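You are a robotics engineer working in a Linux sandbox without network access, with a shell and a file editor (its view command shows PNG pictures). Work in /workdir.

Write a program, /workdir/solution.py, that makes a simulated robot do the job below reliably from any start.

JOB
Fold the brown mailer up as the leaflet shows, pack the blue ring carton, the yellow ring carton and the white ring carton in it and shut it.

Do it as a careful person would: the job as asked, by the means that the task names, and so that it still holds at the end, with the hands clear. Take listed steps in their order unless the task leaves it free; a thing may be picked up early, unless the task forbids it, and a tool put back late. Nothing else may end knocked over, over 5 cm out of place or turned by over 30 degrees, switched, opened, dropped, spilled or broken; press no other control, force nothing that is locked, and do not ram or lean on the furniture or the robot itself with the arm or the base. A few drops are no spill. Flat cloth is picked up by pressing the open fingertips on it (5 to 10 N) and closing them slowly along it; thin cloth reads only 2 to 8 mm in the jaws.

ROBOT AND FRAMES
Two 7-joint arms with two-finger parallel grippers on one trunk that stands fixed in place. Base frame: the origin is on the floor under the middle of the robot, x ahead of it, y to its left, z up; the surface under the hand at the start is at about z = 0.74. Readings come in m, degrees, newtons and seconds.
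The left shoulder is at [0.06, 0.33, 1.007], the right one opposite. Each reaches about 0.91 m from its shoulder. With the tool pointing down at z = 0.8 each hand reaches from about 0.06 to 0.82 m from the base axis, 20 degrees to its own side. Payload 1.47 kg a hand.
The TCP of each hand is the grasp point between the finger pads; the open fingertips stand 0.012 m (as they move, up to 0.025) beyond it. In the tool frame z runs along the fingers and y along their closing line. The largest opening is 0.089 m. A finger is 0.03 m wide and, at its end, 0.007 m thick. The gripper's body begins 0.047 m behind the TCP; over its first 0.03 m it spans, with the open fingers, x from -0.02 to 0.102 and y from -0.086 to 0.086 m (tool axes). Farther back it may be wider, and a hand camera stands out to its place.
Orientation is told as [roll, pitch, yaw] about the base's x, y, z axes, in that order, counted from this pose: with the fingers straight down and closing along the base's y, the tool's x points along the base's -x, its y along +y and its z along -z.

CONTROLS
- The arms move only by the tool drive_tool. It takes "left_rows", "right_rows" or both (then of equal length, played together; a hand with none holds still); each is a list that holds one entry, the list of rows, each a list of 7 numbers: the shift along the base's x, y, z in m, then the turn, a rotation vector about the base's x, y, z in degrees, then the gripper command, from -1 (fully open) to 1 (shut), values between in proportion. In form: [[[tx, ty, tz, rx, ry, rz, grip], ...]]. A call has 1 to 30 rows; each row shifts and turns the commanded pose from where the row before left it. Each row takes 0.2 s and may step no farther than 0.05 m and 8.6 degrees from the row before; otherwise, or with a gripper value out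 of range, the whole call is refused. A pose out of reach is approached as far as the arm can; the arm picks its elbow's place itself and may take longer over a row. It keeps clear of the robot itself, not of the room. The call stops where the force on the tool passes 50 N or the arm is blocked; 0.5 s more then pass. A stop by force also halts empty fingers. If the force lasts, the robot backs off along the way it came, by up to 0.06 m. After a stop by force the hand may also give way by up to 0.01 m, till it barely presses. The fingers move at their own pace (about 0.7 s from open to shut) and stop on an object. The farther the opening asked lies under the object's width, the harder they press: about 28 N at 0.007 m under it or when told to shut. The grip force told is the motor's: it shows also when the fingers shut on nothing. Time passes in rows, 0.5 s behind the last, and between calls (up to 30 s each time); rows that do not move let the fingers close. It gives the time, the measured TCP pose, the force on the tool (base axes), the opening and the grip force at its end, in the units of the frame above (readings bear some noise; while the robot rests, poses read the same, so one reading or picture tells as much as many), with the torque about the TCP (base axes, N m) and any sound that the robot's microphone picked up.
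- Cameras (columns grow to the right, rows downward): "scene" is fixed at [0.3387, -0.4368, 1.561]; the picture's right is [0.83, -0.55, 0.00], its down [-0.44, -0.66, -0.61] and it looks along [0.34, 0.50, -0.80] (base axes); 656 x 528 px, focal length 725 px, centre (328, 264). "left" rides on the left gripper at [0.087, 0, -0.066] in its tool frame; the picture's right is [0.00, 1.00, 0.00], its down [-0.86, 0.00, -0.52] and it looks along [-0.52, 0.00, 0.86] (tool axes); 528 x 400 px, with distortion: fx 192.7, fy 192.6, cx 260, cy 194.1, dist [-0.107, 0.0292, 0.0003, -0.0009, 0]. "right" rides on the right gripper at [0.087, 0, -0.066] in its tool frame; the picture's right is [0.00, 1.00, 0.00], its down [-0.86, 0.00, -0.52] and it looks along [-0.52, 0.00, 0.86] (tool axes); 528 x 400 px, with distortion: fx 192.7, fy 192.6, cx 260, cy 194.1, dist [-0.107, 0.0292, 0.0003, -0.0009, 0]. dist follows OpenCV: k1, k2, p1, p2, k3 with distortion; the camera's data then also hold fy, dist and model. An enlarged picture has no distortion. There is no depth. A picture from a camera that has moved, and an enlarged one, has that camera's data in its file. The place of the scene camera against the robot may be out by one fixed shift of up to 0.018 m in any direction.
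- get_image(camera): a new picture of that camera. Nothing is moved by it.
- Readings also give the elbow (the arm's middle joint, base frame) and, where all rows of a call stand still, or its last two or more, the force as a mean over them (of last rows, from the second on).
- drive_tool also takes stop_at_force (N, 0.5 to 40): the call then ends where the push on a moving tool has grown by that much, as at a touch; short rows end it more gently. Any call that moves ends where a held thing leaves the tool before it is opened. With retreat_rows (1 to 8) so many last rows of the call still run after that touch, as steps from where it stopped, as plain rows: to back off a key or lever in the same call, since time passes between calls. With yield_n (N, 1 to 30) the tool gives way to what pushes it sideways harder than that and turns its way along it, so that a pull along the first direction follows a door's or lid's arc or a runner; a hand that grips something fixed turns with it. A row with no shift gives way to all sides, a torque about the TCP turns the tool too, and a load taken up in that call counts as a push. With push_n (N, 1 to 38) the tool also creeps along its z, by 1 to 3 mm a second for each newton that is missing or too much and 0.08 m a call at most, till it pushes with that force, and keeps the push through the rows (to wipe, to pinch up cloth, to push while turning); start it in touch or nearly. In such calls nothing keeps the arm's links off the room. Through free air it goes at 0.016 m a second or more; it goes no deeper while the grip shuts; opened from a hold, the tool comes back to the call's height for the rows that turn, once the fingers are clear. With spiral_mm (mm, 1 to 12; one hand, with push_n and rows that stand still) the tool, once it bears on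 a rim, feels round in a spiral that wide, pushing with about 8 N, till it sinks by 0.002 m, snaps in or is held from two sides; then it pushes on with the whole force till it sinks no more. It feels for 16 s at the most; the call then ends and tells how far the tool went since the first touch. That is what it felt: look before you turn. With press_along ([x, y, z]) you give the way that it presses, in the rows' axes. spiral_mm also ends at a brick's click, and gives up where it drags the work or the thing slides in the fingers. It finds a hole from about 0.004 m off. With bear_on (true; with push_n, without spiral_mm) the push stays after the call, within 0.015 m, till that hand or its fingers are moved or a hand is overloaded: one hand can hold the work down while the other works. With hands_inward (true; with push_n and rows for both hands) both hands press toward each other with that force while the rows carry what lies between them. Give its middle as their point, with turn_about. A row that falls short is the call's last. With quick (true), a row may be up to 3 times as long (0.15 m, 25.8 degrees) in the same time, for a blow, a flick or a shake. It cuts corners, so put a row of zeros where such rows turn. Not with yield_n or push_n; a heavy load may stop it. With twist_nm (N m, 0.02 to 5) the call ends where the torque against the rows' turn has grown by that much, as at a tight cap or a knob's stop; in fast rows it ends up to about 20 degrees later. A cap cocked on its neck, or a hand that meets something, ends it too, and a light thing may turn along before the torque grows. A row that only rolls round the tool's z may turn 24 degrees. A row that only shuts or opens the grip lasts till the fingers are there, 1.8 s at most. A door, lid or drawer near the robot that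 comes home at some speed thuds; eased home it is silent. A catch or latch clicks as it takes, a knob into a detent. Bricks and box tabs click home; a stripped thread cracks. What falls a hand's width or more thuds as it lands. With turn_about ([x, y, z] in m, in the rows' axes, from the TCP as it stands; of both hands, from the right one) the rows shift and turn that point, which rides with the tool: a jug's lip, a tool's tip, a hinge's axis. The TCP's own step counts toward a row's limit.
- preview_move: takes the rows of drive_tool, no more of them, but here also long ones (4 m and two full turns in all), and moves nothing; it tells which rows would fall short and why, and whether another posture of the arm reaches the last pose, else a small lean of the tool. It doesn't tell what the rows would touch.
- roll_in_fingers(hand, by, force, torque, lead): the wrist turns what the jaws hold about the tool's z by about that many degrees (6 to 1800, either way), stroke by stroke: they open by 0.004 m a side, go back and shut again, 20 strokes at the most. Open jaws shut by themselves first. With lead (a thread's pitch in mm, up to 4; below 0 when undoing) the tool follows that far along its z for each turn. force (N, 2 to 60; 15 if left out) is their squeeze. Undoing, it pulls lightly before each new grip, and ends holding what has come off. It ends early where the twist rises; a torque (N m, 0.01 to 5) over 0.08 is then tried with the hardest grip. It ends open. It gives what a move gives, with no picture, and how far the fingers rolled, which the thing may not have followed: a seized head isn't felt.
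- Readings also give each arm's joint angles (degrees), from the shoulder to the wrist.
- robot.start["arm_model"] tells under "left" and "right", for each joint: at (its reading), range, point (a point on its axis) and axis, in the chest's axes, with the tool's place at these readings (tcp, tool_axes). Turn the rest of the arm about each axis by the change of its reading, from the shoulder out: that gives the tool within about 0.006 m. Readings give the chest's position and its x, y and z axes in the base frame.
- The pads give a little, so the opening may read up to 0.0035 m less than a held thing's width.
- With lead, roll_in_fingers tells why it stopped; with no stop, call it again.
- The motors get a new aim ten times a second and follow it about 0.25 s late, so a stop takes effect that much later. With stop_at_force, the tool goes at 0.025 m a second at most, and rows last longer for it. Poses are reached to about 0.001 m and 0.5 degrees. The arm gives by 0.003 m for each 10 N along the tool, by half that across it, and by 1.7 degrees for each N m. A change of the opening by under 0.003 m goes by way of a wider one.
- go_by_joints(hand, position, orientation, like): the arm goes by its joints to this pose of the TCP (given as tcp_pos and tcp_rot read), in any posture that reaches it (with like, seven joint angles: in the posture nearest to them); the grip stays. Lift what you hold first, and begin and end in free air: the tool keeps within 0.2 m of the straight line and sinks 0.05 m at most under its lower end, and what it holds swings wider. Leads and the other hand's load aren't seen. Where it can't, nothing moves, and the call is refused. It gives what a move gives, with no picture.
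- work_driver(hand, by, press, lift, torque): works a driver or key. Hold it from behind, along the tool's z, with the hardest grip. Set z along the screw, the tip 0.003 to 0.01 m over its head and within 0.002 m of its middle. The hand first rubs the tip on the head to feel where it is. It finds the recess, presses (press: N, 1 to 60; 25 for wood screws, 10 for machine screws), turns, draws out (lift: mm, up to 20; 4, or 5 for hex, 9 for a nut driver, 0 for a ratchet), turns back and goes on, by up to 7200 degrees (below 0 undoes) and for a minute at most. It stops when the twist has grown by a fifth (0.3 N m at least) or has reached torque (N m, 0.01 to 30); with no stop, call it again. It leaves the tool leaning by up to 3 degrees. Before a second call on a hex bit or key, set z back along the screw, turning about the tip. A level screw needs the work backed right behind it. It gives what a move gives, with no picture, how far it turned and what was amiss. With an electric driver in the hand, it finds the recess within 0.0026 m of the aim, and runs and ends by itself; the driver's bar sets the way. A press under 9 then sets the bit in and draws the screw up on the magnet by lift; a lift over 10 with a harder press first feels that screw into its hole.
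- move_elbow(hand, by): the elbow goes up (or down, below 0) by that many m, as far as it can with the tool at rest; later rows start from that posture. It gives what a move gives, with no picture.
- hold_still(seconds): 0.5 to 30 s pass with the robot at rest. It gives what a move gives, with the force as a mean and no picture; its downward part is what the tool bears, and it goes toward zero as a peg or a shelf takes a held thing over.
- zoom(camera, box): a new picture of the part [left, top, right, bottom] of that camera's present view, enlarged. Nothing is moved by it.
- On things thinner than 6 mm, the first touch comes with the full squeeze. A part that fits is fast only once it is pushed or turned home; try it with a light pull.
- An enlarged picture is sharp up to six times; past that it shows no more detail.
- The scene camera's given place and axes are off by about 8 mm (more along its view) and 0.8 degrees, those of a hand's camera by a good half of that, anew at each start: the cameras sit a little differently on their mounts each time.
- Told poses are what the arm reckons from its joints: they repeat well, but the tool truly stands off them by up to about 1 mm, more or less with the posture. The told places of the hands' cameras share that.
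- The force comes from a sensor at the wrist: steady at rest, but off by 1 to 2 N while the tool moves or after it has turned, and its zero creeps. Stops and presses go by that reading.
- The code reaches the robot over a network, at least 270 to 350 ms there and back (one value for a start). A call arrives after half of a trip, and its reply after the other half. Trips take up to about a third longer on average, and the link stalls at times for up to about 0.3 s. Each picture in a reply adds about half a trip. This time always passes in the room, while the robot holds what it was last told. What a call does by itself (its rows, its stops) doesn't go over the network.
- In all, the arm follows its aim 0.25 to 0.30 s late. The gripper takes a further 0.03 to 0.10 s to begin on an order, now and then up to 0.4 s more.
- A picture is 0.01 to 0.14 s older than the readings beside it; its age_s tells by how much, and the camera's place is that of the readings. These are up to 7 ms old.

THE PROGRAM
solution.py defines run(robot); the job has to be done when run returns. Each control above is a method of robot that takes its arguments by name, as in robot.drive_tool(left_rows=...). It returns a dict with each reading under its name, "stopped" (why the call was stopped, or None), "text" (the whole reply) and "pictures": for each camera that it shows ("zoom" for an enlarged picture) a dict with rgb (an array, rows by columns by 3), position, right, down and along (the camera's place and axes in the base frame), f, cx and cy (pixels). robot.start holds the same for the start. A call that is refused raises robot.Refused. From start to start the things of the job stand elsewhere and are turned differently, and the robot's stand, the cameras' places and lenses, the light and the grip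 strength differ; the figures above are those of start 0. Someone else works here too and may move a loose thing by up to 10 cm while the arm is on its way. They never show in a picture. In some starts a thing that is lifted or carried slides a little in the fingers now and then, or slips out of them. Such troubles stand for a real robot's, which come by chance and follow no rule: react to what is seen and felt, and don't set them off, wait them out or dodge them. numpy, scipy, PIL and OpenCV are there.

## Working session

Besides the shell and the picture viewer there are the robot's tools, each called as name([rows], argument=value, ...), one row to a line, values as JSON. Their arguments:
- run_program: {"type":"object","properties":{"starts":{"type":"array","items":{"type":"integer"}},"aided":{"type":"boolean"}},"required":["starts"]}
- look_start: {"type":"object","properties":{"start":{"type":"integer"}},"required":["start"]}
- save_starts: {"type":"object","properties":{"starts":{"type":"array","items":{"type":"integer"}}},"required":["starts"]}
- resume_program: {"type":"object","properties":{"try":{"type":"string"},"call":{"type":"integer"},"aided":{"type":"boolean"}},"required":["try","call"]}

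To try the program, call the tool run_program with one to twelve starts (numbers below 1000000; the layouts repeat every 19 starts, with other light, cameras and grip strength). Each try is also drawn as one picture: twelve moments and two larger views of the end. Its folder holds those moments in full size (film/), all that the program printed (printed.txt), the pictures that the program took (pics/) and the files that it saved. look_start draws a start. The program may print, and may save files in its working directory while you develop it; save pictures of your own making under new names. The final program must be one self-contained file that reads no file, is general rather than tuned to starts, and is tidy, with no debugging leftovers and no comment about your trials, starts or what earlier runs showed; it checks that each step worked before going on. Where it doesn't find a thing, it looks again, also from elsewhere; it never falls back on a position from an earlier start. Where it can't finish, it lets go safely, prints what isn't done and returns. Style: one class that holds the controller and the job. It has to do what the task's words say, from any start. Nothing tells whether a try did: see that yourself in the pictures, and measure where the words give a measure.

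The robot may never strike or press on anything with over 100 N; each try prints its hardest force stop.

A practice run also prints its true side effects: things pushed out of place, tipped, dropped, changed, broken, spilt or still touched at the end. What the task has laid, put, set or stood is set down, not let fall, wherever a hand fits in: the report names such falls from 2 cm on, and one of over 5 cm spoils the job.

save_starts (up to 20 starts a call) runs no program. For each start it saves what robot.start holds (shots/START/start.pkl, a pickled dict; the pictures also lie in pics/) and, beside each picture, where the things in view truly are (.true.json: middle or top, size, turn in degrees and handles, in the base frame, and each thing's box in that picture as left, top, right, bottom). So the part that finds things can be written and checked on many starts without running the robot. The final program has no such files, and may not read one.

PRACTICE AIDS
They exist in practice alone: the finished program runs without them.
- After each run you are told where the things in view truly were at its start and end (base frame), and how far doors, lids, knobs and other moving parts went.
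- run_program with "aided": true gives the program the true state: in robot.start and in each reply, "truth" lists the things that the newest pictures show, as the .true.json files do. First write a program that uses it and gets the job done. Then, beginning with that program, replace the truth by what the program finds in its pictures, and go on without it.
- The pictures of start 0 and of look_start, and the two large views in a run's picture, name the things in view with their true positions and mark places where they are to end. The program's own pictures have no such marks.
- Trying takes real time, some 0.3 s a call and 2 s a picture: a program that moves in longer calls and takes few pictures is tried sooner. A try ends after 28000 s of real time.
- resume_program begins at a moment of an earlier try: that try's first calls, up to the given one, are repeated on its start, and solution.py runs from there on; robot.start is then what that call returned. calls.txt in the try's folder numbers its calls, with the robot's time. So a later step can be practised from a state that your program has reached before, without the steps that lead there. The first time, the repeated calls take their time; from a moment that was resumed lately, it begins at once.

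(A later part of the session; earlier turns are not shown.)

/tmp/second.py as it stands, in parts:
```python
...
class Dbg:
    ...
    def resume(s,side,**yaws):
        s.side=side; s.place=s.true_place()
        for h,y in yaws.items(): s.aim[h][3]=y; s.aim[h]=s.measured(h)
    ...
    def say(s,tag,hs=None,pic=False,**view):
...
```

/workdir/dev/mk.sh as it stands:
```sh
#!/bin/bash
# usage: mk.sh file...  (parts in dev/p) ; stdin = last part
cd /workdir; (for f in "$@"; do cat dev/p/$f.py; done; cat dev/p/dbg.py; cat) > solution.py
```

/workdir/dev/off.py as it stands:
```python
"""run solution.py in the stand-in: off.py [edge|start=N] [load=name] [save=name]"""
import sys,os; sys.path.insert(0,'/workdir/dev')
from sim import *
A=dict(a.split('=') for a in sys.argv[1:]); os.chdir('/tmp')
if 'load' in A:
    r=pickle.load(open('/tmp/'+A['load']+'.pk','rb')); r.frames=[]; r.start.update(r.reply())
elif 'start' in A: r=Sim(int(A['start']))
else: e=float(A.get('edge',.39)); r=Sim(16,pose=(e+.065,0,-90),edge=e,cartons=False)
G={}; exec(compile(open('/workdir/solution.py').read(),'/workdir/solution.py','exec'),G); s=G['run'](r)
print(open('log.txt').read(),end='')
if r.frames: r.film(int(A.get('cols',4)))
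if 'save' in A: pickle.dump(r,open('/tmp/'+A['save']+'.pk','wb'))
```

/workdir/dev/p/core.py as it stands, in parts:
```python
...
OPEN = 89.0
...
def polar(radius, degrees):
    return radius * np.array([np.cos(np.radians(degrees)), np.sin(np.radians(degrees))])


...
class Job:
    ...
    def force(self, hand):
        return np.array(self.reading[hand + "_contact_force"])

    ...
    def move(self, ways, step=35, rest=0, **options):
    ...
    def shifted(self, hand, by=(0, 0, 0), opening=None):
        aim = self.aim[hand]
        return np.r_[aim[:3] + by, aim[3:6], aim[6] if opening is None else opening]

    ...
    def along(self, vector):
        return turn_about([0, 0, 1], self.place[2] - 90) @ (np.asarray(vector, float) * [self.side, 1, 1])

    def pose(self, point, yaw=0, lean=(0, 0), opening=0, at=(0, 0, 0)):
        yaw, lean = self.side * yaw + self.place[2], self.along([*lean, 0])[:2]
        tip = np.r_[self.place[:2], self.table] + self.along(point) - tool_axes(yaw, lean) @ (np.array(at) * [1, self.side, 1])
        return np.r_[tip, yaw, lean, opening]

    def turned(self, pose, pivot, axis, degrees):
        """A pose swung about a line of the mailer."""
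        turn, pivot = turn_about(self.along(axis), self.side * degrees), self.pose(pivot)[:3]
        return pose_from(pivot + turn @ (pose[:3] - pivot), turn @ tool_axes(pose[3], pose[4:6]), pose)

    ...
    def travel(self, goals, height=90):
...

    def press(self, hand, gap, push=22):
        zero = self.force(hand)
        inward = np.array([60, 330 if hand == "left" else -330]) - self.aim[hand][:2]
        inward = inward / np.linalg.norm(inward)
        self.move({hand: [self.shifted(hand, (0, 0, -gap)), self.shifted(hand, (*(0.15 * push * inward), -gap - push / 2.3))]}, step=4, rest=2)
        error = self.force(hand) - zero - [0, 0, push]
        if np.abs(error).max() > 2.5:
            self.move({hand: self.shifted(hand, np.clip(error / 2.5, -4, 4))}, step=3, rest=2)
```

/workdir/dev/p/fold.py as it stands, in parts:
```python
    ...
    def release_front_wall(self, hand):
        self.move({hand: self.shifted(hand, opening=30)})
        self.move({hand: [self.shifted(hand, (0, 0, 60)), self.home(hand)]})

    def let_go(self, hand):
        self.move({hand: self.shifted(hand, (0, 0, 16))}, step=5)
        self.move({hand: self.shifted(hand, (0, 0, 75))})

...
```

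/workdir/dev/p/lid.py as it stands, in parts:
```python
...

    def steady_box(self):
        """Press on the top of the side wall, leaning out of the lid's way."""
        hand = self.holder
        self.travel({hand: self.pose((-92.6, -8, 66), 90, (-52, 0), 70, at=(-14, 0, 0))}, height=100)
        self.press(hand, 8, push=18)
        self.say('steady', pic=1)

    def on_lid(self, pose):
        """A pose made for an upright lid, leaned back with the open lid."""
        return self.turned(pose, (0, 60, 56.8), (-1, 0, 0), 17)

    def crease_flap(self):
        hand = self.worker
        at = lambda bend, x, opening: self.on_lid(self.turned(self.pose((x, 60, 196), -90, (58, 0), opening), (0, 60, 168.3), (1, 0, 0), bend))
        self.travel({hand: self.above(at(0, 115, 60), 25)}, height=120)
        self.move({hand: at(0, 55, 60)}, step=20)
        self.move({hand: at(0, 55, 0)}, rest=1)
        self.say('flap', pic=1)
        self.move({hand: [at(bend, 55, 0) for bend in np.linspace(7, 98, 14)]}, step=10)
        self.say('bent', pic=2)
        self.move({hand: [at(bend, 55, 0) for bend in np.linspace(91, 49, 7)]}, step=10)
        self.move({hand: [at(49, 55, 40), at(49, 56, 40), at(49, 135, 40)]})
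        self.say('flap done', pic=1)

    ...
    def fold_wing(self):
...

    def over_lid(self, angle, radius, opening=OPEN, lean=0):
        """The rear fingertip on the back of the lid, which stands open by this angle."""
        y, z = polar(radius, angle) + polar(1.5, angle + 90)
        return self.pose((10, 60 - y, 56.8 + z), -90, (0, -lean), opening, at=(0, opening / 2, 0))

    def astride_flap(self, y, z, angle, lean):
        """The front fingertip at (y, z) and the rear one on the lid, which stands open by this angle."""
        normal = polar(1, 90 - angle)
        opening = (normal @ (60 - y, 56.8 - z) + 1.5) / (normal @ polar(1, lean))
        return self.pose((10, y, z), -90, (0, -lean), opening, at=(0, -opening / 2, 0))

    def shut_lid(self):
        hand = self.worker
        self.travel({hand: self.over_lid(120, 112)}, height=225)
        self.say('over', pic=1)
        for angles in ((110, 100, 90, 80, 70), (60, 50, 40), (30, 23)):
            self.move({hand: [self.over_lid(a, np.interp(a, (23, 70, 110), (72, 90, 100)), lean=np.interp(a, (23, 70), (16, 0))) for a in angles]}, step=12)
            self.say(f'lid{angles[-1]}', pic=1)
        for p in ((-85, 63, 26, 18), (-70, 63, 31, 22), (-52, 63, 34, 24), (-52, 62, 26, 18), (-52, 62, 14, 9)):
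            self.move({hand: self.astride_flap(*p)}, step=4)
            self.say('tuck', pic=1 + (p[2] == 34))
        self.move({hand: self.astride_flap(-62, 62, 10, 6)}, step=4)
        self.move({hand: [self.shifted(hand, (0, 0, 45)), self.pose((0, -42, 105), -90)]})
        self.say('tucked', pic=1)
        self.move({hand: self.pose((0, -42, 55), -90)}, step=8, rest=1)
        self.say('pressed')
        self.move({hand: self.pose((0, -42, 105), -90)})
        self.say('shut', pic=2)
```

```bash
cd /workdir/dev; cat > main4.py <<'E'
class Dev(Job,Dbg):
    def main(s):
        s.resume(1)
        s.steady_box(); s.crease_flap(); s.fold_wing(); s.side=-1; s.steady_box(); s.let_go('left'); s.fold_wing(); s.shut_lid(); s.let_go('right'); s.say('end',pic=1)
E
./mk.sh core fold lid < main4.py; time python3 off.py load=sides cols=6
```

```text
steady t267 L(-84 -8 69)f(1 1 18)w70.0 R(199 -36 140)f(-0 0 0)w30.0 M(-0.1 0.1 1.5)0.0/0 F=85 B=85 lid=-16 Lfe=90 Lbe=90 Lo=90 Lt=90 Li=90 Rfe=90 Rbe=90 Ro=90 Rt=90 Ri=90 
flap t276 L(-84 -9 69)f(1 1 18)w70.2 R(55 101 190)f(0 0 -0)w2.8 M(-0.0 -0.0 1.6)0.0/0 lid=-12 
bent t280 L(-84 -9 69)f(1 1 18)w70.2 R(55 65 169)f(0 -1 2)w2.9 M(-0.0 -0.1 1.6)-0.0/0 tuck=96  !REACH right[5, 7]=23
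flap done t284 L(-84 -9 69)f(1 1 18)w70.2 R(135 78 187)f(0 0 -0)w40.0 M(0.0 -0.1 1.6)-0.0/0 lid=-15 tuck=48  !REACH right[5, 7]=2
behind t288 L(-84 -9 69)f(1 1 18)w70.2 R(132 100 86)f(-0 0 0) M(0.0 -0.1 1.6)-0.0/0 
wing t290 L(-84 -9 69)f(0 1 18)w70.2 R(132 67 96)f(0 1 -0) M(0.1 -0.3 2.1)-0.2/0 B=91 lid=-12 Rw=5  !Lw/leftmouter=0
wing t292 L(-85 -9 69)f(-1 0 18)w70.2 R(127 52 101)f(2 2 0) M(0.7 -1.5 3.7)-0.8/1 lid=-9 Lw=-5 Rw=20  !Lw/leftmouter=2
wing t293 L(-86 -9 69)f(-3 -0 18)w70.2 R(118 45 103)f(2 2 0) M(1.0 -2.1 5.7)-1.2/3 Rw=34  !Lw/leftmouter=2
wing t294 L(-87 -9 69)f(-4 -0 18)w70.3 R(108 44 104)f(3 1 1) M(1.1 -2.6 7.2)-1.5/3 Rw=45  !Lw/leftmouter=2
opened t296 L(-85 -9 68)f(-1 0 16)w70.5 R(104 65 97)f(1 0 -0)w43.9 M(6.2 -12.9 7.4)-7.4/4 lid=-11 Lw=-0 Rw=23  !Lw/leftmouter=2
in t298 L(-85 -9 68)f(-1 1 16)w70.5 R(68 66 97)f(0 0 -0)w20.0 M(12.2 -31.1 9.7)-17.3/5 Rw=22  !Rw/rightmouter=2
flat t300 L(-84 -9 68)f(0 0 16)w70.5 R(66 69 95)f(0 0 -0)w7.0 M(12.8 -33.2 8.6)-18.4/4 B=89 lid=-13  !lid/rightmouter=0
wing done t302 L(-84 -9 68)f(1 0 16)w70.4 R(139 64 97)f(0 -0 0)w44.0 M(14.0 -40.0 8.9)-22.0/4 B=85 lid=-15  !lid/rightmouter=1
steady t308 L(-84 -8 68)f(1 1 16)w70.3 R(86 -10 57)f(-0 -0 -0)w69.9 M(11.6 -85.2 13.4)-45.7/7 
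behind t315 L(-132 100 86)f(0 0 0) R(86 -10 57)f(0 0 -0)w69.9 M(-194.3 -235.0 -656.6)75.9/134 lid=-17 
wing t317 L(-132 67 96)f(0 -0 0) R(86 -10 57)f(-0 -0 -0)w69.9 M(-194.4 -235.0 -656.6)75.9/134 
wing t318 L(-126 51 101)f(0 -0 0) R(86 -10 57)f(-0 -0 -0)w69.9 M(-194.4 -235.0 -656.6)75.9/134 
wing t319 L(-116 44 103)f(0 -0 0) R(86 -10 57)f(-0 0 -0)w69.9 M(-194.4 -235.0 -656.6)75.9/134 
wing t321 L(-106 43 104)f(0 -0 0) R(86 -10 57)f(0 0 -0)w69.9 M(-194.4 -235.0 -656.6)75.9/134 
opened t322 L(-104 65 97)f(0 -0 -0)w43.9 R(86 -10 57)f(0 -0 -0)w69.9 M(-194.4 -235.0 -656.6)75.9/134 
in t325 L(-68 66 97)f(0 0 0)w20.0 R(86 -10 57)f(-0 -0 -0)w69.9 M(-194.4 -235.0 -656.6)75.9/134 
flat t326 L(-66 69 96)f(0 0 0)w7.0 R(86 -10 57)f(-0 -0 -0)w69.9 M(-194.4 -235.0 -656.6)75.9/134 
wing done t328 L(-139 64 97)f(-0 -0 0)w44.0 R(86 -10 57)f(-0 -0 -0)w69.9 M(-194.4 -235.0 -656.6)75.9/134 
over t332 L(-10 73 153)f(0 -0 -0) R(86 -10 57)f(-0 -0 -0)w69.9 M(-194.4 -235.0 -656.6)75.9/134 Rw=21 
lid70 t335 L(-10 -14 142)f(0 -0 -0) R(86 -10 57)f(-0 -0 -0)w69.9 M(-194.4 -235.0 -656.6)75.9/134  !HANDGAP-cam/cam=-13
lid40 t337 L(-10 -43 101)f(0 -0 -0) R(86 -10 57)f(-0 -0 -0)w69.9 M(-194.4 -235.0 -656.6)75.9/134  !HANDGAP-cam/cam=-4
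lid23 t339 L(-10 -48 74)f(0 -0 -0) R(86 -10 57)f(-0 -0 -0)w69.9 M(-194.4 -235.0 -656.6)75.9/134 
tuck t340 L(-10 -44 76)f(-0 0 0)w85.5 R(86 -10 57)f(0 -0 -0)w69.9 M(-194.5 -235.0 -656.6)75.9/134 
tuck t341 L(-10 -33 78)f(0 0 -0)w79.0 R(86 -10 57)f(0 -0 -0)w69.9 M(-194.5 -235.0 -656.6)75.9/134 
tuck t343 L(-10 -20 77)f(0 0 -0)w69.5 R(86 -10 57)f(-0 -0 -0)w69.9 M(-194.5 -235.0 -656.6)75.9/134 
tuck t344 L(-10 -21 72)f(0 -0 -0)w66.0 R(86 -10 57)f(-0 -0 -0)w69.9 M(-194.5 -235.0 -656.6)75.9/134  !HANDGAP-cam/cam=-14
tuck t346 L(-10 -22 67)f(0 -0 0)w60.2 R(86 -10 57)f(0 -0 -0)w69.9 M(-194.5 -235.0 -656.6)75.9/134  !HANDGAP-cam/cam=-4
tucked t349 L(-0 -42 105)f(0 -0 0) R(86 -10 57)f(-0 -0 -0)w69.9 M(-194.5 -235.0 -656.6)75.9/134  !HANDGAP-cam/cam=-0
pressed t351 L(-0 -42 55)f(0 -0 -0) R(86 -10 57)f(0 -0 0)w69.9 M(-194.5 -235.0 -656.6)75.9/134  !HANDGAP-cam/cam=-2
shut t352 L(0 -42 105)f(-0 -0 0) R(86 -10 57)f(-0 -0 0)w69.9 M(-194.5 -235.0 -656.6)75.9/134  !HANDGAP-cam/cam=-2
end t356 L(0 -42 105)f(0 -0 -0) R(86 -10 148)f(0 -0 0)w69.9 M(-194.5 -234.9 -656.6)75.9/134  !HANDGAP-cam/cam=-0 HANDGAP-cam/body=-13
real	0m12.292s
user	0m12.191s
sys	0m0.222s
```

```bash
cd /workdir/dev; python3 - <<'E'
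s=open('p/core.py').read()
s=s.replace("def press(self, hand, gap, push=22):","def press(self, hand, gap, push=22, drag=(0, 0, 0)):").replace("error = self.force(hand) - zero - [0, 0, push]","error = self.force(hand) - zero - [0, 0, push] + drag")
open('p/core.py','w').write(s)
s=open('p/lid.py').read()
s=s.replace('''(-92.6, -8, 66), 90, (-52, 0), 70, at=(-14, 0, 0))}, height=100)
        self.press(hand, 8, push=18)''','''(-92.6, -4, 66), 90, (-52, 0), 80, at=(-14, 0, 0))}, height=100)
        self.press(hand, 8, push=24, drag=self.along((4, 0, 0)))''')
s=s.replace('''    def on_lid(''','''    def hold_side_wall(self):
        hand = self.holder
        self.travel({hand: self.pose((-97, -28, 35), 0, (0, -12), 36)}, height=80)
        self.move({hand: self.pose((-92.4, -28, 35), 0, (0, -12), 0)}, step=2, rest=1)
        self.move({hand: self.shifted(hand, (0, 0, -2))})
        self.say('side held', pic=1)

    def on_lid(''')
a=s.index('    def crease_flap('); b=s.index('    def over_lid(')
s=s[:a]+'''    def on_flap(self, bend, opening=0, back=0):
        """Astride the tuck flap, which is bent by this angle."""
        x, z = polar(back, 65) + (40, 192)
        return self.on_lid(self.turned(self.pose((x, 60, z), -90, (25, 0), opening), (0, 60, 168.3), (1, 0, 0), bend))

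    def crease_flap(self):
        hand = self.worker
        self.travel({hand: self.on_flap(0, 60, 50)}, height=235)
        self.move({hand: self.on_flap(0, 60)}, step=20)
        self.move({hand: self.on_flap(0)}, rest=1)
        self.say('flap', pic=1)
        self.move({hand: [self.on_flap(bend) for bend in np.linspace(7, 105, 15)]}, step=10)
        self.say('bent', pic=2)
        self.move({hand: [self.on_flap(bend) for bend in np.linspace(98, 56, 7)]}, step=10)
        self.move({hand: self.on_flap(56, 30)})
        self.move({hand: self.on_flap(56, 30, 50)})
        self.say('flap done', pic=1)

    def on_wing(self, x, forward, opening=46):
        """The inner corner of the front finger's pad at this offset from the wing's crease."""
        return self.on_lid(self.pose((84.4 + x, 60 - forward, 108), -90, (50, 0), opening, at=(15, -opening / 2, 0)))

    def fold_wing(self):
        hand = self.worker
        self.travel({hand: self.on_wing(75, 20)}, height=150)
        self.move({hand: [self.on_wing(75, -30), self.on_wing(36, -30)]}, step=20)
        self.say('behind', pic=1)
        for p in ((36, 5), (31, 25), (21, 34), (10, 33), (0, 30)):
            self.move({hand: self.on_wing(*p)}, step=8)
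            self.say('wing')
        self.move({hand: [self.on_wing(-10, 28, 38), self.on_wing(-20, 24, 30), self.on_wing(-28, 16, 20)]}, step=6)
        self.say('in', pic=1)
        self.move({hand: self.on_wing(-28, 6, 7)}, step=4, rest=1)
        self.say('flat', pic=2)
        self.move({hand: [self.on_wing(-26, 20, 34), self.on_wing(0, 30), self.on_wing(45, 30)]}, step=15)
        self.say('wing done', pic=1)

'''+s[b:]
s=s.replace("self.pose((10, ","self.pose((30, ").replace("self.pose((0, -42,","self.pose((25, -42,")
open('p/lid.py','w').write(s)
E
cat > main4.py <<'E'
class Dev(Job,Dbg):
    def main(s):
        s.resume(1)
        s.hold_side_wall(); s.crease_flap(); s.fold_wing(); s.side=-1; s.hold_side_wall(); s.release_front_wall('left'); s.fold_wing(); s.release_front_wall('right'); s.steady_box(); s.shut_lid(); s.let_go('right'); s.say('end',pic=1)
E
./mk.sh core fold lid < main4.py; time python3 off.py load=sides cols=6
```

```text
side held t262 L(-92 -28 35)f(0 -0 4)w9.6 R(199 -36 140)f(0 -0 0)w30.0 M(0.0 0.2 1.6)-0.0/0 F=85 B=85 lid=-17 Lfe=90 Lbe=90 Lo=90 Lt=90 Li=90 Rfe=90 Rbe=90 Ro=90 Rt=90 Ri=90 
flap t272 L(-92 -28 34)f(0 -0 3)w9.7 R(40 100 186)f(-0 0 -0)w2.8 M(0.1 0.2 1.6)0.0/0 lid=-12 
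bent t276 L(-92 -27 34)f(0 1 2)w9.6 R(40 69 165)f(-0 -1 2)w2.8 M(-0.0 0.9 1.6)0.2/0 lid=-10 tuck=103 
flap done t280 L(-92 -28 34)f(0 0 2)w9.7 R(61 49 217)f(0 -0 0)w30.0 M(0.1 0.0 1.6)0.0/0 lid=-15 tuck=55 
behind t285 L(-92 -28 33)f(0 0 1)w9.7 R(130 122 79)f(-0 0 -0)w45.9 M(-0.0 0.1 1.6)0.1/0 lid=-17 
wing t287 L(-92 -28 33)f(-0 -0 1)w9.7 R(130 89 89)f(0 1 -0)w45.9 M(0.2 -0.5 1.8)-0.2/0 B=91 lid=-12 Rw=4 
wing t289 L(-93 -29 34)f(-2 -2 1)w9.7 R(126 71 95)f(2 2 -1)w45.7 M(-0.3 -1.2 2.9)-0.3/1 lid=-3 Rw=19 
wing t290 L(-94 -29 33)f(-2 -1 1)w9.7 R(117 62 98)f(3 2 -0)w45.8 M(-1.0 -0.9 2.6)-0.1/1 lid=-2 Rw=38 
wing t291 L(-94 -29 33)f(-3 -1 1)w9.6 R(106 63 98)f(4 1 0)w45.9 M(-1.8 -0.5 2.5)0.1/1 lid=-3 Rw=55 
wing t293 L(-95 -28 33)f(-4 -1 0)w9.6 R(96 65 97)f(4 1 0)w46.0 M(-2.4 -0.1 2.0)0.3/0 lid=-7 Rw=78 
in t295 L(-94 -28 33)f(-3 -0 -0)w9.6 R(68 66 97)f(3 0 0)w20.8 M(-2.2 0.5 1.9)0.5/0 B=85 lid=-13 tuck=54 Rw=142 
flat t296 L(-94 -28 33)f(-2 -0 -0)w9.6 R(67 70 96)f(2 1 -0)w8.2 M(-1.4 -0.1 2.0)0.2/0 B=87 lid=-14 Rw=168 
wing done t298 L(-92 -28 33)f(-0 0 -0)w9.6 R(139 65 97)f(0 -0 0)w45.9 M(-0.1 -0.0 1.6)0.1/0 B=85 lid=-17 Rw=93 
side held t308 L(-92 -28 33)f(0 -0 -0)w9.7 R(92 -28 35)f(0 0 4)w9.7 M(-0.1 0.0 1.6)0.1/0 
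behind t320 L(-130 122 79)f(0 0 -0)w45.9 R(92 -28 35)f(0 -0 4)w9.6 M(-0.1 0.0 1.6)0.1/0 
wing t322 L(-130 89 89)f(-0 1 -0)w45.9 R(92 -28 35)f(0 -0 4)w9.6 M(-0.3 -0.4 1.6)0.3/0 B=91 lid=-11 Lw=4 
wing t323 L(-126 71 95)f(-2 1 -0)w45.8 R(93 -28 35)f(1 -1 4)w9.7 M(0.3 -0.7 2.3)0.3/0 lid=-2 Lw=20 
wing t324 L(-117 62 98)f(-3 2 -0)w45.8 R(93 -29 35)f(2 -1 4)w9.7 M(0.6 -0.7 2.4)0.3/0 lid=-1 Lw=38 
wing t326 L(-106 63 98)f(-4 1 0)w45.9 R(94 -29 34)f(3 -1 3)w9.6 M(1.3 -0.1 2.4)-0.2/1 Lw=52 
wing t327 L(-97 65 97)f(-4 1 1)w46.0 R(95 -28 34)f(4 -1 3)w9.6 M(2.2 0.2 1.9)-0.4/0 lid=-6 Lw=77 
in t329 L(-68 66 97)f(-4 0 0)w20.8 R(95 -28 34)f(4 -0 2)w9.6 M(2.8 0.7 1.9)-0.5/0 B=85 lid=-13 Lw=141 
flat t330 L(-68 69 96)f(-3 0 -0)w8.2 R(94 -28 34)f(3 -0 2)w9.6 M(1.8 0.2 2.0)-0.3/0 B=87 lid=-14 Lw=167 
wing done t332 L(-139 65 97)f(-0 -0 0)w45.9 R(93 -28 34)f(0 -0 1)w9.7 M(0.3 0.1 1.5)-0.1/0 B=85 lid=-17 tuck=53 Lw=93 
steady t346 L(-139 65 97)f(0 0 -0)w45.9 R(86 -7 55)f(1 -0 2)w80.0 M(-12.7 1.6 1.6)-0.1/0 
over t350 L(-30 73 153)f(0 -0 -0) R(85 -7 55)f(1 0 2)w80.0 M(-12.9 1.6 1.6)-0.1/0 
lid70 t352 L(-30 -14 142)f(-0 1 1) R(85 -7 55)f(0 -0 0)w79.9 M(-18.0 -23.9 4.5)5.9/4 B=91 lid=-5 tuck=57  !tuck/leftbody=1
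lid40 t355 L(-30 -43 101)f(0 -0 2) R(85 -7 55)f(0 0 0)w79.9 M(-18.3 -40.5 1.6)1.4/0 lid=17 tuck=79  !tuck/leftbody=2
lid23 t356 L(-30 -50 78)f(0 -2 8) R(85 -7 55)f(-0 -0 -0)w79.9 M(-18.3 -39.5 1.6)1.1/0 B=85 lid=47 tuck=64  !tuck/leftbody=10 tuck/leftpknuck=3
tuck t357 L(-30 -45 78)f(-0 -2 4)w85.9 R(85 -7 55)f(-0 -0 -0)w79.9 M(-18.4 -35.0 1.5)0.5/0 B=88 lid=43 tuck=68  !tuck/leftbody=3 tuck/leftpknuck=3
tuck t359 L(-30 -34 78)f(0 -1 1)w79.0 R(85 -7 55)f(-0 -0 -0)w79.9 M(-18.3 -28.3 1.5)0.1/0 B=89 lid=39 tuck=73  !tuck/leftbody=2 tuck/leftpknuck=4
tuck t361 L(-30 -21 79)f(-0 -2 5)w69.9 R(85 -7 55)f(-0 -0 -0)w79.9 M(-18.3 -29.2 3.1)0.1/2 B=85 lid=40 tuck=80  !tuck/leftpknuck=2 tuck/leftbody=2
tuck t362 L(-30 -19 83)f(-0 0 25)w68.4 R(85 -7 55)f(-0 -0 -0)w79.9 M(-18.4 -29.3 1.6)0.1/0 lid=34 tuck=81  !tuck/leftbody=14 tuck/leftpknuck=2
EXC [('main', 511), ('shut_lid', 438), ('move', 96)] Trouble('stopped in row 2 (left hand): the force on the tool passed its limit at 50 N')
end t363 L(-30 -18 93)f(-0 4 10)w62.3 R(85 -7 55)f(-0 0 -0)w79.9 M(-18.5 -33.7 1.6)0.1/0 B=91 lid=15 tuck=85  !tuck/leftbody=21 tuck/leftpknuck=3 HANDGAP-cam/cam=-11 lid/leftmknuck=1
real	0m22.117s
user	0m21.690s
sys	0m0.163s
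```

```bash
cd /workdir/dev; python3 - <<'E'
s=open('p/core.py').read()
s=s.replace("def press(self, hand, gap, push=22, drag=(0, 0, 0)):","def press(self, hand, gap, push=22):").replace("[0, 0, push] + drag","[0, 0, push]")
open('p/core.py','w').write(s)
s=open('p/lid.py').read()
a=s.index('    def steady_box('); b=s.index('    def hold_side_wall(')
s=s[:a]+s[b:]
a=s.index('    def over_lid('); b=s.index('    def astride_flap(')
s=s[:a]+'''    def over_lid(self, angle, beyond, lean=0):
        """The rear fingertip on the lid, which stands open by this angle, so far beyond the flap's crease."""
        slope = angle - 58 * (beyond > 0)
        y, z = polar(111.5, angle) + polar(beyond, slope) + polar(1.5, slope + 90)
        return self.pose((0, 58 - y, 56.8 + z), -90, (0, -lean), OPEN, at=(0, OPEN / 2, 0))

'''+s[b:]
s=s.replace("self.pose((30, ","self.pose((0, ")
a=s.index('    def shut_lid(')
s=s[:a]+'''    def shut_lid(self):
        hand = self.worker
        self.travel({hand: self.over_lid(122, 16)}, height=225)
        self.say('over', pic=1)
        for angles in ((110, 100), (90, 80), (70, 60), (50, 40)):
            self.move({hand: [self.over_lid(a, 14) for a in angles]}, step=10)
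            self.say(f'lid{angles[-1]}', pic=1)
        self.move({hand: [self.over_lid(33, 0), self.over_lid(28, -15, 3), self.over_lid(25, -32, 16)]}, step=8)
        self.say('roof', pic=1)
        backstop = self.pose((0, 64, 40), 180, (0, 12), 80, at=(-16, 0, -4))
        self.travel({self.holder: backstop + np.r_[self.along((-130, 25, 50)), 0, 0, 0, 0]})
        self.move({self.holder: [backstop + np.r_[self.along((0, 20, 0)), 0, 0, 0, 0], backstop]}, step=15)
        self.say('backed', pic=1)
        for p in ((-85, 63, 26, 18), (-70, 63, 31, 22), (-52, 63, 34, 24), (-52, 62, 26, 18), (-52, 62, 14, 9)):
            self.move({hand: self.astride_flap(*p)}, step=4)
            self.say('tuck', pic=1 + (p[2] == 34))
        self.move({hand: self.astride_flap(-62, 62, 10, 6)}, step=4)
        self.move({hand: [self.shifted(hand, (0, 0, 45)), self.pose((0, -42, 105), -90)]})
        self.say('tucked', pic=1)
        self.move({hand: self.pose((0, -42, 54), -90)}, step=8, rest=1)
        self.say('pressed')
        self.move({hand: self.pose((0, -42, 105), -90)})
        self.say('shut', pic=2)
'''
open('p/lid.py','w').write(s)
E
cat > main4.py <<'E'
class Dev(Job,Dbg):
    def main(s):
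        say=s.say; s.say=lambda t,**k:None if t in ('wing','behind','in','side held','flap') else say(t,**k,**(dict(az=-70,el=12,w=.2) if s.fake else {}))
        s.resume(-1)
        s.hold_side_wall(); s.fold_wing(); s.side=1; s.hold_side_wall(); s.release_front_wall('right'); s.crease_flap(); s.fold_wing(); s.release_front_wall('left'); s.shut_lid(); s.let_go('left'); s.say('end',pic=1)
E
./mk.sh core fold lid < main4.py; time python3 off.py load=sides cols=6
```

```text
flat t281 L(-68 69 96)f(-3 0 -0)w8.2 R(94 -28 34)f(3 -0 2)w9.6 M(1.8 0.2 2.0)-0.3/0 F=85 B=87 lid=-14 Lfe=90 Lbe=90 Lo=90 Lt=90 Li=90 Lw=167 Rfe=90 Rbe=90 Ro=90 Rt=90 Ri=90 
wing done t283 L(-139 65 97)f(-0 -0 0)w45.9 R(93 -28 34)f(1 -0 1)w9.7 M(0.4 0.1 1.6)-0.1/0 B=85 lid=-17 Lw=93 
bent t310 L(-92 -27 34)f(0 1 1)w9.6 R(40 69 165)f(-0 -0 3)w2.8 M(0.1 0.8 1.6)0.2/0 lid=-10 tuck=103 
flap done t315 L(-92 -28 33)f(-0 0 1)w9.7 R(61 49 217)f(0 -0 0)w30.0 M(-0.0 -0.0 1.6)0.1/0 lid=-15 tuck=55 
flat t330 L(-94 -28 33)f(-2 -1 -0)w9.6 R(68 70 96)f(2 1 0)w8.1 M(-1.4 -0.1 2.1)0.2/0 B=87 lid=-14 tuck=53 Lw=92 Rw=168 
wing done t332 L(-92 -28 33)f(-0 -0 -0)w9.7 R(139 65 97)f(0 -0 0)w45.9 M(-0.1 -0.0 1.6)0.1/0 B=85 lid=-17 Rw=93 
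over t339 L(-201 -26 140)f(-0 0 -0)w30.0 R(0 67 166)f(-0 0 -0) M(-0.1 -0.0 1.6)0.1/0 
lid100 t341 L(-201 -26 140)f(-0 0 -0)w30.0 R(0 24 177)f(0 0 0) M(-0.1 -3.6 1.6)0.1/0 B=89 lid=-11 
lid80 t344 L(-201 -26 140)f(-0 -0 -0)w30.0 R(0 -18 174)f(0 1 2) M(-0.1 -3.8 1.6)0.1/0 B=91 lid=6 tuck=58 
lid60 t346 L(-201 -26 140)f(-0 0 -0)w30.0 R(0 -57 157)f(0 -1 3) M(-0.1 -3.8 1.5)0.1/0 lid=27 tuck=63 
lid40 t348 L(-201 -26 140)f(-0 0 -0)w30.0 R(0 -86 126)f(0 -1 2) M(-0.2 2.8 1.5)0.1/0 lid=49 tuck=59 
roof t350 L(-201 -26 140)f(-0 0 -0)w30.0 R(-0 -57 80)f(-0 -1 1) M(-0.2 60.8 1.6)0.1/0 lid=57 tuck=69 
EXC [('main', 512), ('shut_lid', 435), ('move', 96)] Trouble('stopped in row 9 (left hand): the force on the tool passed its limit at 50 N')
end t360 L(-28 101 60)f(1 1 6)w80.4 R(0 -56 79)f(0 0 -0) M(28.3 53.8 1.5)-0.6/0 lid=76 tuck=51 
real	0m18.733s
user	0m18.587s
sys	0m0.171s
```

```bash
cd /workdir/dev; python3 - <<'E'
s=open('p/lid.py').read()
s=s.replace("(70, 60), (50, 40)):","(70, 60, 52)):")
l='''        self.move({hand: [self.over_lid(33, 0), self.over_lid(28, -15, 3), self.over_lid(25, -32, 16)]}, step=8)
        self.say('roof', pic=1)
'''
s=s.replace(l,'')
s=s.replace("        self.say('backed', pic=1)\n","        self.say('backed', pic=1)\n"+l.replace("(33, 0)","(48, 0)").replace("(28, -15, 3)","(38, -14, 3)"))
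open('p/lid.py','w').write(s)
E
./mk.sh core fold lid < main4.py; time python3 off.py load=sides cols=6 | tail -14
```

```text
lid100 t341 L(-201 -26 140)f(-0 0 -0)w30.0 R(0 24 177)f(0 0 0) M(-0.1 -3.6 1.6)0.1/0 B=89 lid=-11 
lid80 t344 L(-201 -26 140)f(-0 -0 -0)w30.0 R(0 -18 174)f(0 1 2) M(-0.1 -3.8 1.6)0.1/0 B=91 lid=6 tuck=58 
lid52 t346 L(-201 -26 140)f(0 -0 -0)w30.0 R(0 -70 146)f(0 -2 4) M(-0.1 -3.7 1.5)0.1/0 B=90 lid=37 tuck=62 
backed t356 L(-0 79 33)f(-0 0 0)w79.9 R(0 -69 145)f(0 0 -0) M(152.4 36.1 1.6)-25.6/0 B=85 lid=18 tuck=54 Lw=94  !HANDGAP-cam/cam=0 leftcam/rightcam=54 lid/leftpouter=1 Lw/leftpouter=1 ARMGAP-=3
roof t359 L(-0 79 33)f(-0 0 0)w79.9 R(0 -56 79)f(-0 0 -0) M(152.5 36.1 1.6)-25.6/0  !Lw/leftpouter=0 ARMGAP-=7
tuck t361 L(-0 79 33)f(-0 0 0)w79.9 R(0 -44 76)f(-0 0 -0)w85.5 M(152.6 36.1 1.6)-25.6/0  !Lw/leftpouter=0
tuck t362 L(-0 79 33)f(-0 0 0)w79.9 R(0 -33 78)f(-0 0 -0)w79.0 M(152.6 36.0 1.6)-25.6/0  !Lw/leftpouter=0
tuck t364 L(-0 79 33)f(-0 0 0)w79.9 R(0 -20 77)f(-0 0 -0)w69.5 M(152.7 36.0 1.6)-25.6/0  !Lw/leftpouter=0
tuck t365 L(-0 79 33)f(-0 0 0)w79.9 R(0 -21 72)f(-0 -0 -0)w66.0 M(152.8 36.0 1.6)-25.6/0  !Lw/leftpouter=0 HANDGAP-box/pouter=-12
tuck t367 L(-0 80 32)f(-0 1 -1)w79.9 R(0 -23 67)f(0 -1 1)w60.3 M(152.8 36.0 1.5)-25.6/0 Lw=93  !Lw/leftpouter=0 ARMGAP-=-4 HANDGAP-box/pouter=0 leftbox/rightpouter=1
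tucked t370 L(-0 79 33)f(-0 0 0)w79.9 R(0 -42 105)f(-0 -0 0) M(153.0 35.8 1.6)-25.5/0  !Lw/leftpouter=0 leftbox/rightpouter=1 ARMGAP-=17 HANDGAP-box/pouter=0
pressed t372 L(-0 79 33)f(-0 0 0)w79.9 R(0 -42 54)f(-0 -0 -0) M(153.1 35.7 1.6)-25.5/0  !Lw/leftpouter=0 ARMGAP-=17
shut t373 L(-0 79 33)f(-0 0 0)w79.9 R(-0 -42 105)f(0 0 0) M(153.1 35.7 1.6)-25.5/0  !ARMGAP-=17 Lw/leftpouter=0
end t377 L(0 79 124)f(-0 0 0)w79.9 R(0 -42 105)f(-0 -0 -0) M(153.4 35.6 1.6)-25.6/0 Rw=92  !ARMGAP-=17 Lw/leftpouter=0
real	0m19.:00s
user	0m19.964s
sys	0m0.197s
```

View /workdir/view/s.png

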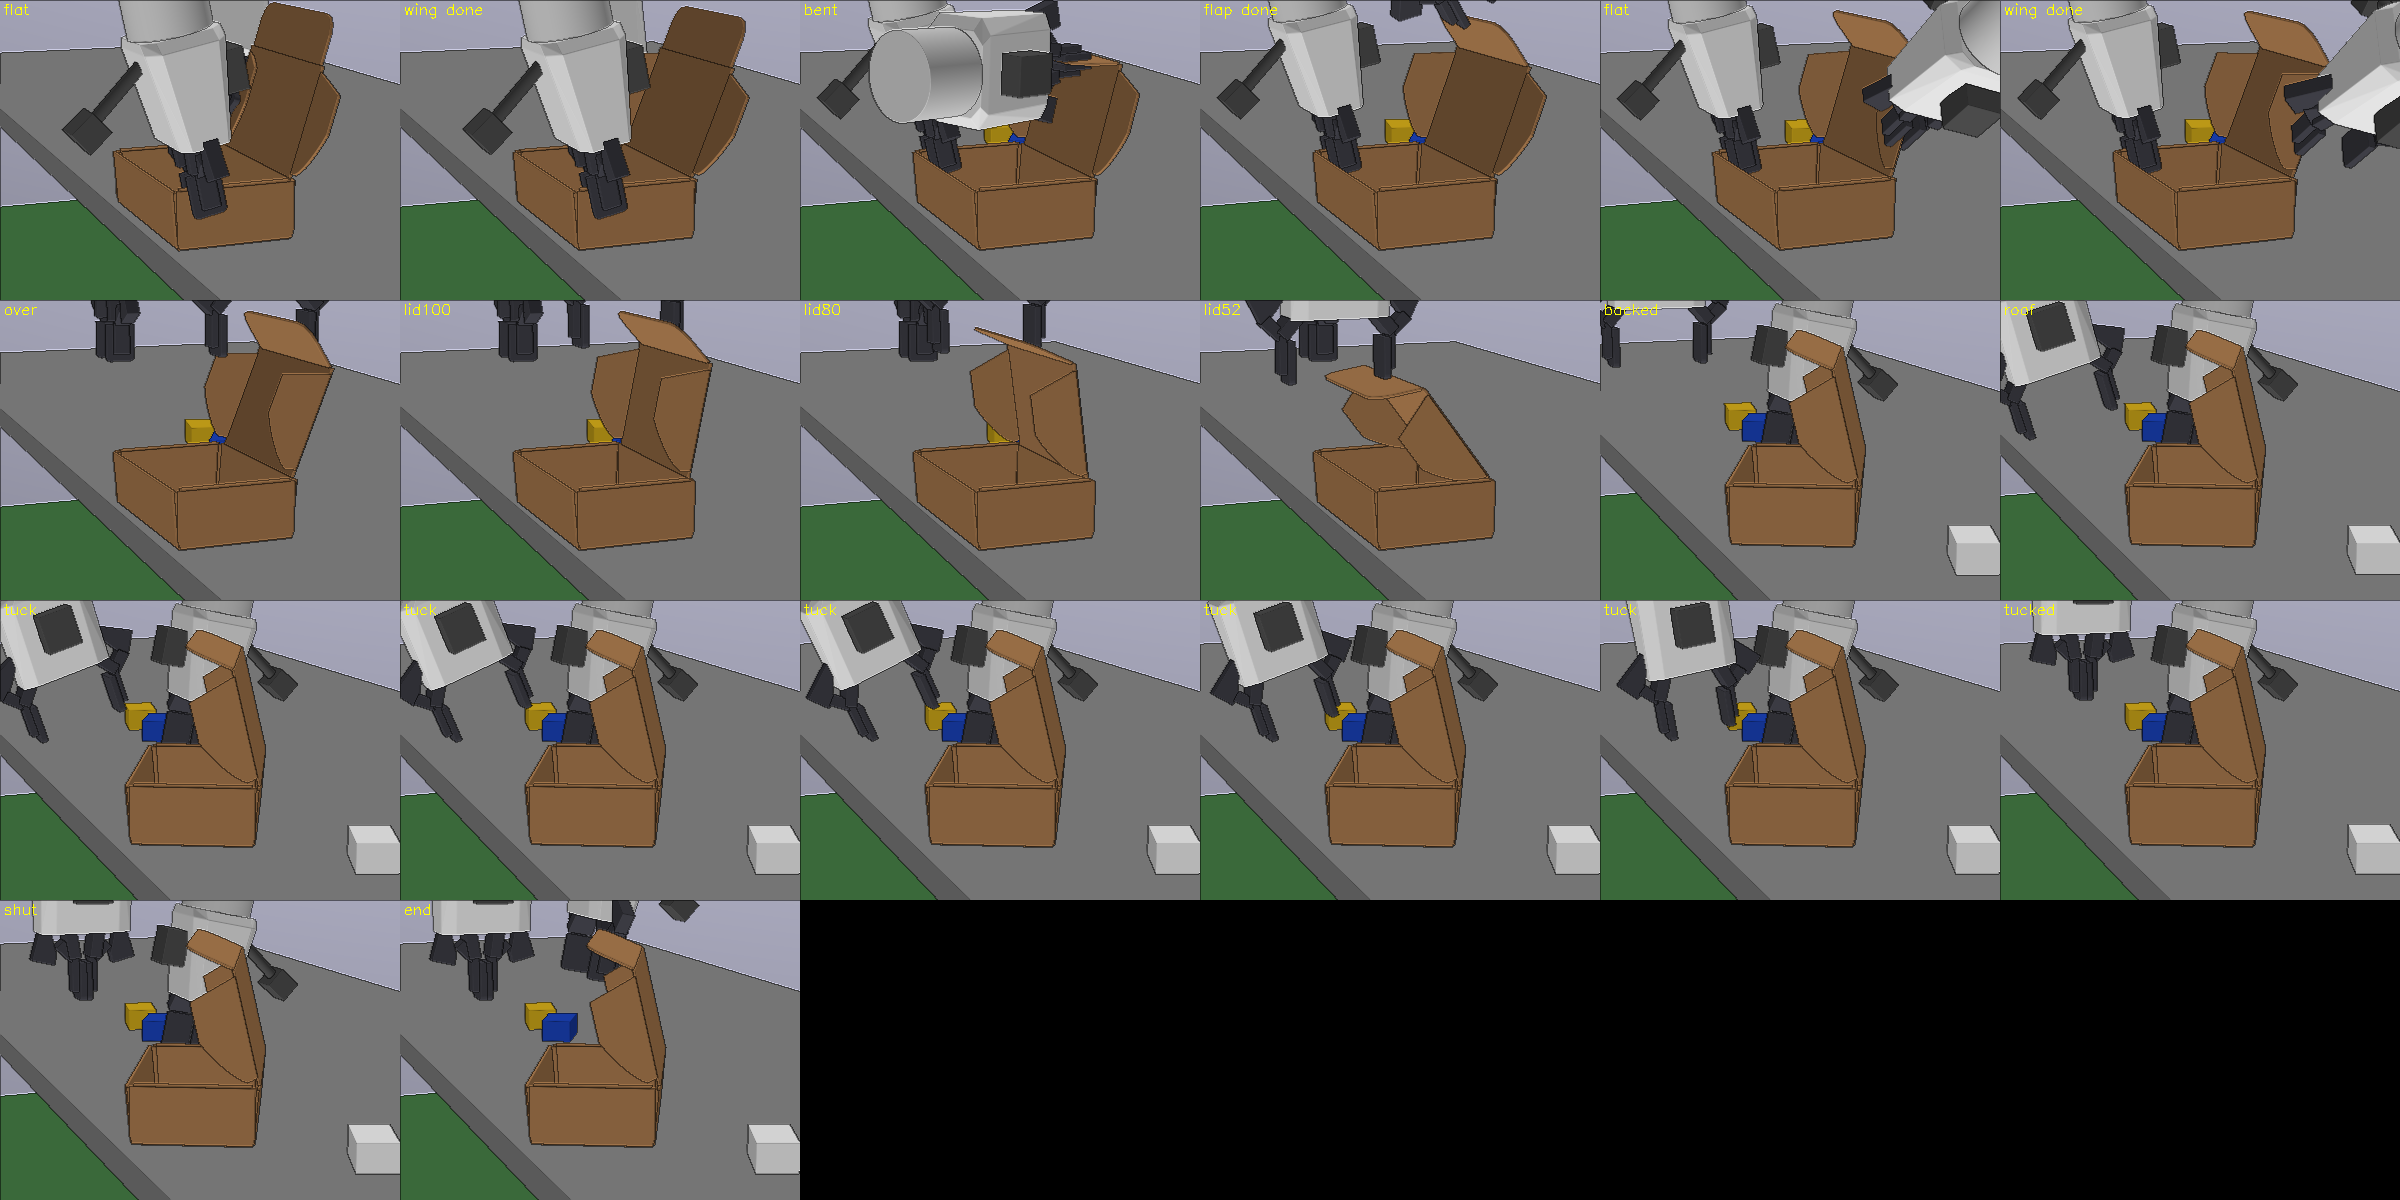

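```bash
cd /workdir/dev; python3 - <<'E'
s=open('p/lid.py').read()
s=s.replace("return self.pose((0, 58 - y, 56.8 + z), -90, (0, -lean), OPEN, at=(0, OPEN / 2, 0))","return self.over_box(58 - y, 56.8 + z, lean, OPEN, 1)")
s=s.replace("return self.pose((0, y, z), -90, (0, -lean), opening, at=(0, -opening / 2, 0))","return self.over_box(y, z, lean, opening, -1)")
s=s.replace('''    def over_lid(''','''    def over_box(self, y, z, lean, opening, finger):
        return self.turned(self.pose((22, y, z), -90, (12, 0), opening, at=(-12, finger * opening / 2, 0)), (0, y, z), (1, 0, 0), lean)

    def over_lid(''')
a=s.index("        backstop = self.pose("); b=s.index("        self.say('backed'")
s=s[:a]+'''        self.move({self.holder: [backstop(-10, 85, 40), backstop(-10, 63, 40)]}, step=25)
'''+s[b:]
s=s.replace('''        self.travel({hand: self.over_lid(122, 16)}, height=225)
''','''        backstop = lambda *point: self.pose(point, 180, (-14, 10), 80, at=(-16, 0, -4))
        self.travel({self.holder: backstop(-215, 85, 50)})
        self.travel({hand: self.over_lid(122, 16)}, height=225)
''')
s=s.replace("self.pose((0, -42, 105), -90)","self.over_box(-42, 105, 0, 0, 0)").replace("self.pose((0, -42, 54), -90)","self.over_box(-42, 53, 0, 0, 0)")
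open('p/lid.py','w').write(s)
E
./mk.sh core fold lid < main4.py; sed -i 's/        s.resume(-1)$/        s.resume(-1); [s.robot.d.qpos.__setitem__(slice(a,a+3),p) for a,p in zip((-21,-14,-7),([.477,.117,.758],[.477,.023,.758],[.438,.07,.758]))]; [s.robot.d.qpos.__setitem__(slice(a,a+4 or None),[.707,0,0,.707]) for a in (-18,-11,-4)]/' ../solution.py;  time python3 off.py load=sides cols=6 | tail -15
```

```text
over t346 L(-214 100 43)f(0 -0 0)w79.9 R(10 67 170)f(0 -1 2) M(0.2 -2.9 1.5)-0.0/0 tuck=91 
lid100 t348 L(-214 100 43)f(-0 0 -0)w79.9 R(10 23 180)f(0 -0 0) M(0.2 -2.9 1.5)-0.0/0 lid=6 tuck=72 
lid80 t350 L(-214 100 43)f(-0 0 -0)w79.9 R(10 -18 176)f(0 0 0) M(0.2 -2.9 1.5)-0.0/0 lid=11 
lid52 t352 L(-214 100 43)f(0 -0 0)w79.9 R(10 -69 149)f(0 -0 3) M(0.2 -2.9 1.6)-0.0/0 B=91 lid=30 tuck=86 Rw=20 
backed t355 L(-9 78 33)f(0 -0 -0)w79.9 R(10 -70 148)f(0 -1 3) M(0.2 -2.8 1.5)-0.0/0 Rw=19 
roof t358 L(-9 79 34)f(-0 2 0)w79.9 R(10 -58 83)f(0 -1 2) M(1.2 1.0 1.6)1.8/0 B=85 lid=23 tuck=107 Lw=16  !tuck/rightplink=2
tuck t360 L(-9 80 34)f(-0 3 1)w79.9 R(10 -47 79)f(0 -3 1)w85.4 M(1.8 1.5 1.6)2.7/0 lid=21 tuck=114  !tuck/rightplink=3 leftbox/lid=3
tuck t361 L(-9 81 34)f(-1 4 2)w79.9 R(11 -37 80)f(1 -4 -0)w78.7 M(2.9 0.9 1.6)4.6/0 lid=18  !leftbox/lid=3 tuck/rightplink=3
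tuck t363 L(-10 82 34)f(-2 6 2)w79.9 R(11 -25 79)f(2 -6 -1)w69.0 M(4.6 0.1 1.6)7.7/0 lid=16 tuck=119  !leftbox/lid=6 tuck/rightplink=4
tuck t364 L(-9 81 34)f(-1 5 2)w79.9 R(11 -24 76)f(1 -5 2)w66.0 M(5.1 -0.9 1.6)8.1/0 tuck=129  !leftbox/lid=3 tuck/rightplink=3 tuck/rightpouter=5
tuck t366 L(-10 84 33)f(-2 9 -0)w79.8 R(11 -27 74)f(1 -8 12)w61.6 M(5.3 -1.5 5.7)8.4/4 lid=20 tuck=138  !leftbox/lid=7 tuck/rightpouter=14
tucked t369 L(-10 80 34)f(-1 3 0)w79.9 R(13 -43 111)f(4 -3 9) M(11.1 -8.0 3.7)16.3/2 lid=27 tuck=107  !leftbox/lid=9 tuck/rightpouter=13
pressed t371 L(-9 79 34)f(-1 2 0)w79.9 R(11 -43 57)f(1 -2 2) M(11.4 -7.8 1.6)16.8/0 lid=15 tuck=131  !tuck/rightpouter=17 tuck/rightbody=3
shut t373 L(-11 81 34)f(-3 4 1)w79.9 R(12 -44 108)f(3 -4 1) M(15.0 -9.0 1.6)21.9/0 lid=7 tuck=73  !leftbox/lid=6 tuck/rightpouter=5 tuck/rightbody=2
end t376 L(-9 79 124)f(-0 1 -0)w79.9 R(10 -43 108)f(0 -1 0) M(18.7 -20.7 10.4)20.9/9 lid=12 tuck=76  !leftbox/lid=6 tuck/rightbody=3 tuck/rightpouter=3
real	0m28.750s
user	0m28.765s
sys	0m0.176s
```

```bash
cd /workdir/dev; head -8 /tmp/log.txt
```

```text
flat t281 L(-66 70 96)f(-1 1 0)w7.0 R(93 -28 33)f(1 -1 0)w9.6 M(0.4 -1.2 1.5)0.2/0 F=85 B=91 lid=17 Lfe=90 Lbe=90 Lo=90 Lt=90 Li=90 Lw=24 Rfe=90 Rbe=90 Ro=90 Rt=90 Ri=90  !Lw/leftpouter=2
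wing done t283 L(-139 65 97)f(-0 -0 -0)w45.9 R(92 -28 33)f(-0 -1 1)w9.7 M(-0.1 -1.2 1.6)0.1/0 B=85 lid=7 Lw=20 
bent t310 L(-92 -28 34)f(0 -0 2)w9.6 R(40 68 167)f(0 -1 7) M(0.2 -1.4 1.5)0.1/0 lid=-8 tuck=133  !tuck/rightmouter=28 tuck/rightmlink=6
flap done t315 L(-92 -28 34)f(0 -0 2)w9.6 R(61 49 217)f(0 -0 0)w30.0 M(0.3 -1.5 1.6)-0.0/0 lid=7 tuck=65  !tuck/rightmouter=4
flat t330 L(-95 -30 33)f(-4 -3 1)w9.6 R(68 69 97)f(4 1 3)w7.5 M(-2.4 -3.9 1.7)-0.1/0 B=86 lid=13 tuck=63 Rw=47  !leftbox/tuck=6 Rw/rightmouter=4
wing done t332 L(-92 -28 33)f(0 -1 1)w9.7 R(139 65 97)f(0 -0 0)w45.9 M(0.2 -2.9 1.6)-0.0/0 B=85 lid=7 tuck=65 Lw=19 Rw=22  !Rw/rightmouter=1 leftbox/tuck=5
over t346 L(-214 100 43)f(0 -0 0)w79.9 R(10 67 170)f(0 -1 2) M(0.2 -2.9 1.5)-0.0/0 tuck=91 
lid100 t348 L(-214 100 43)f(-0 0 -0)w79.9 R(10 23 180)f(0 -0 0) M(0.2 -2.9 1.5)-0.0/0 lid=6 tuck=72 
```

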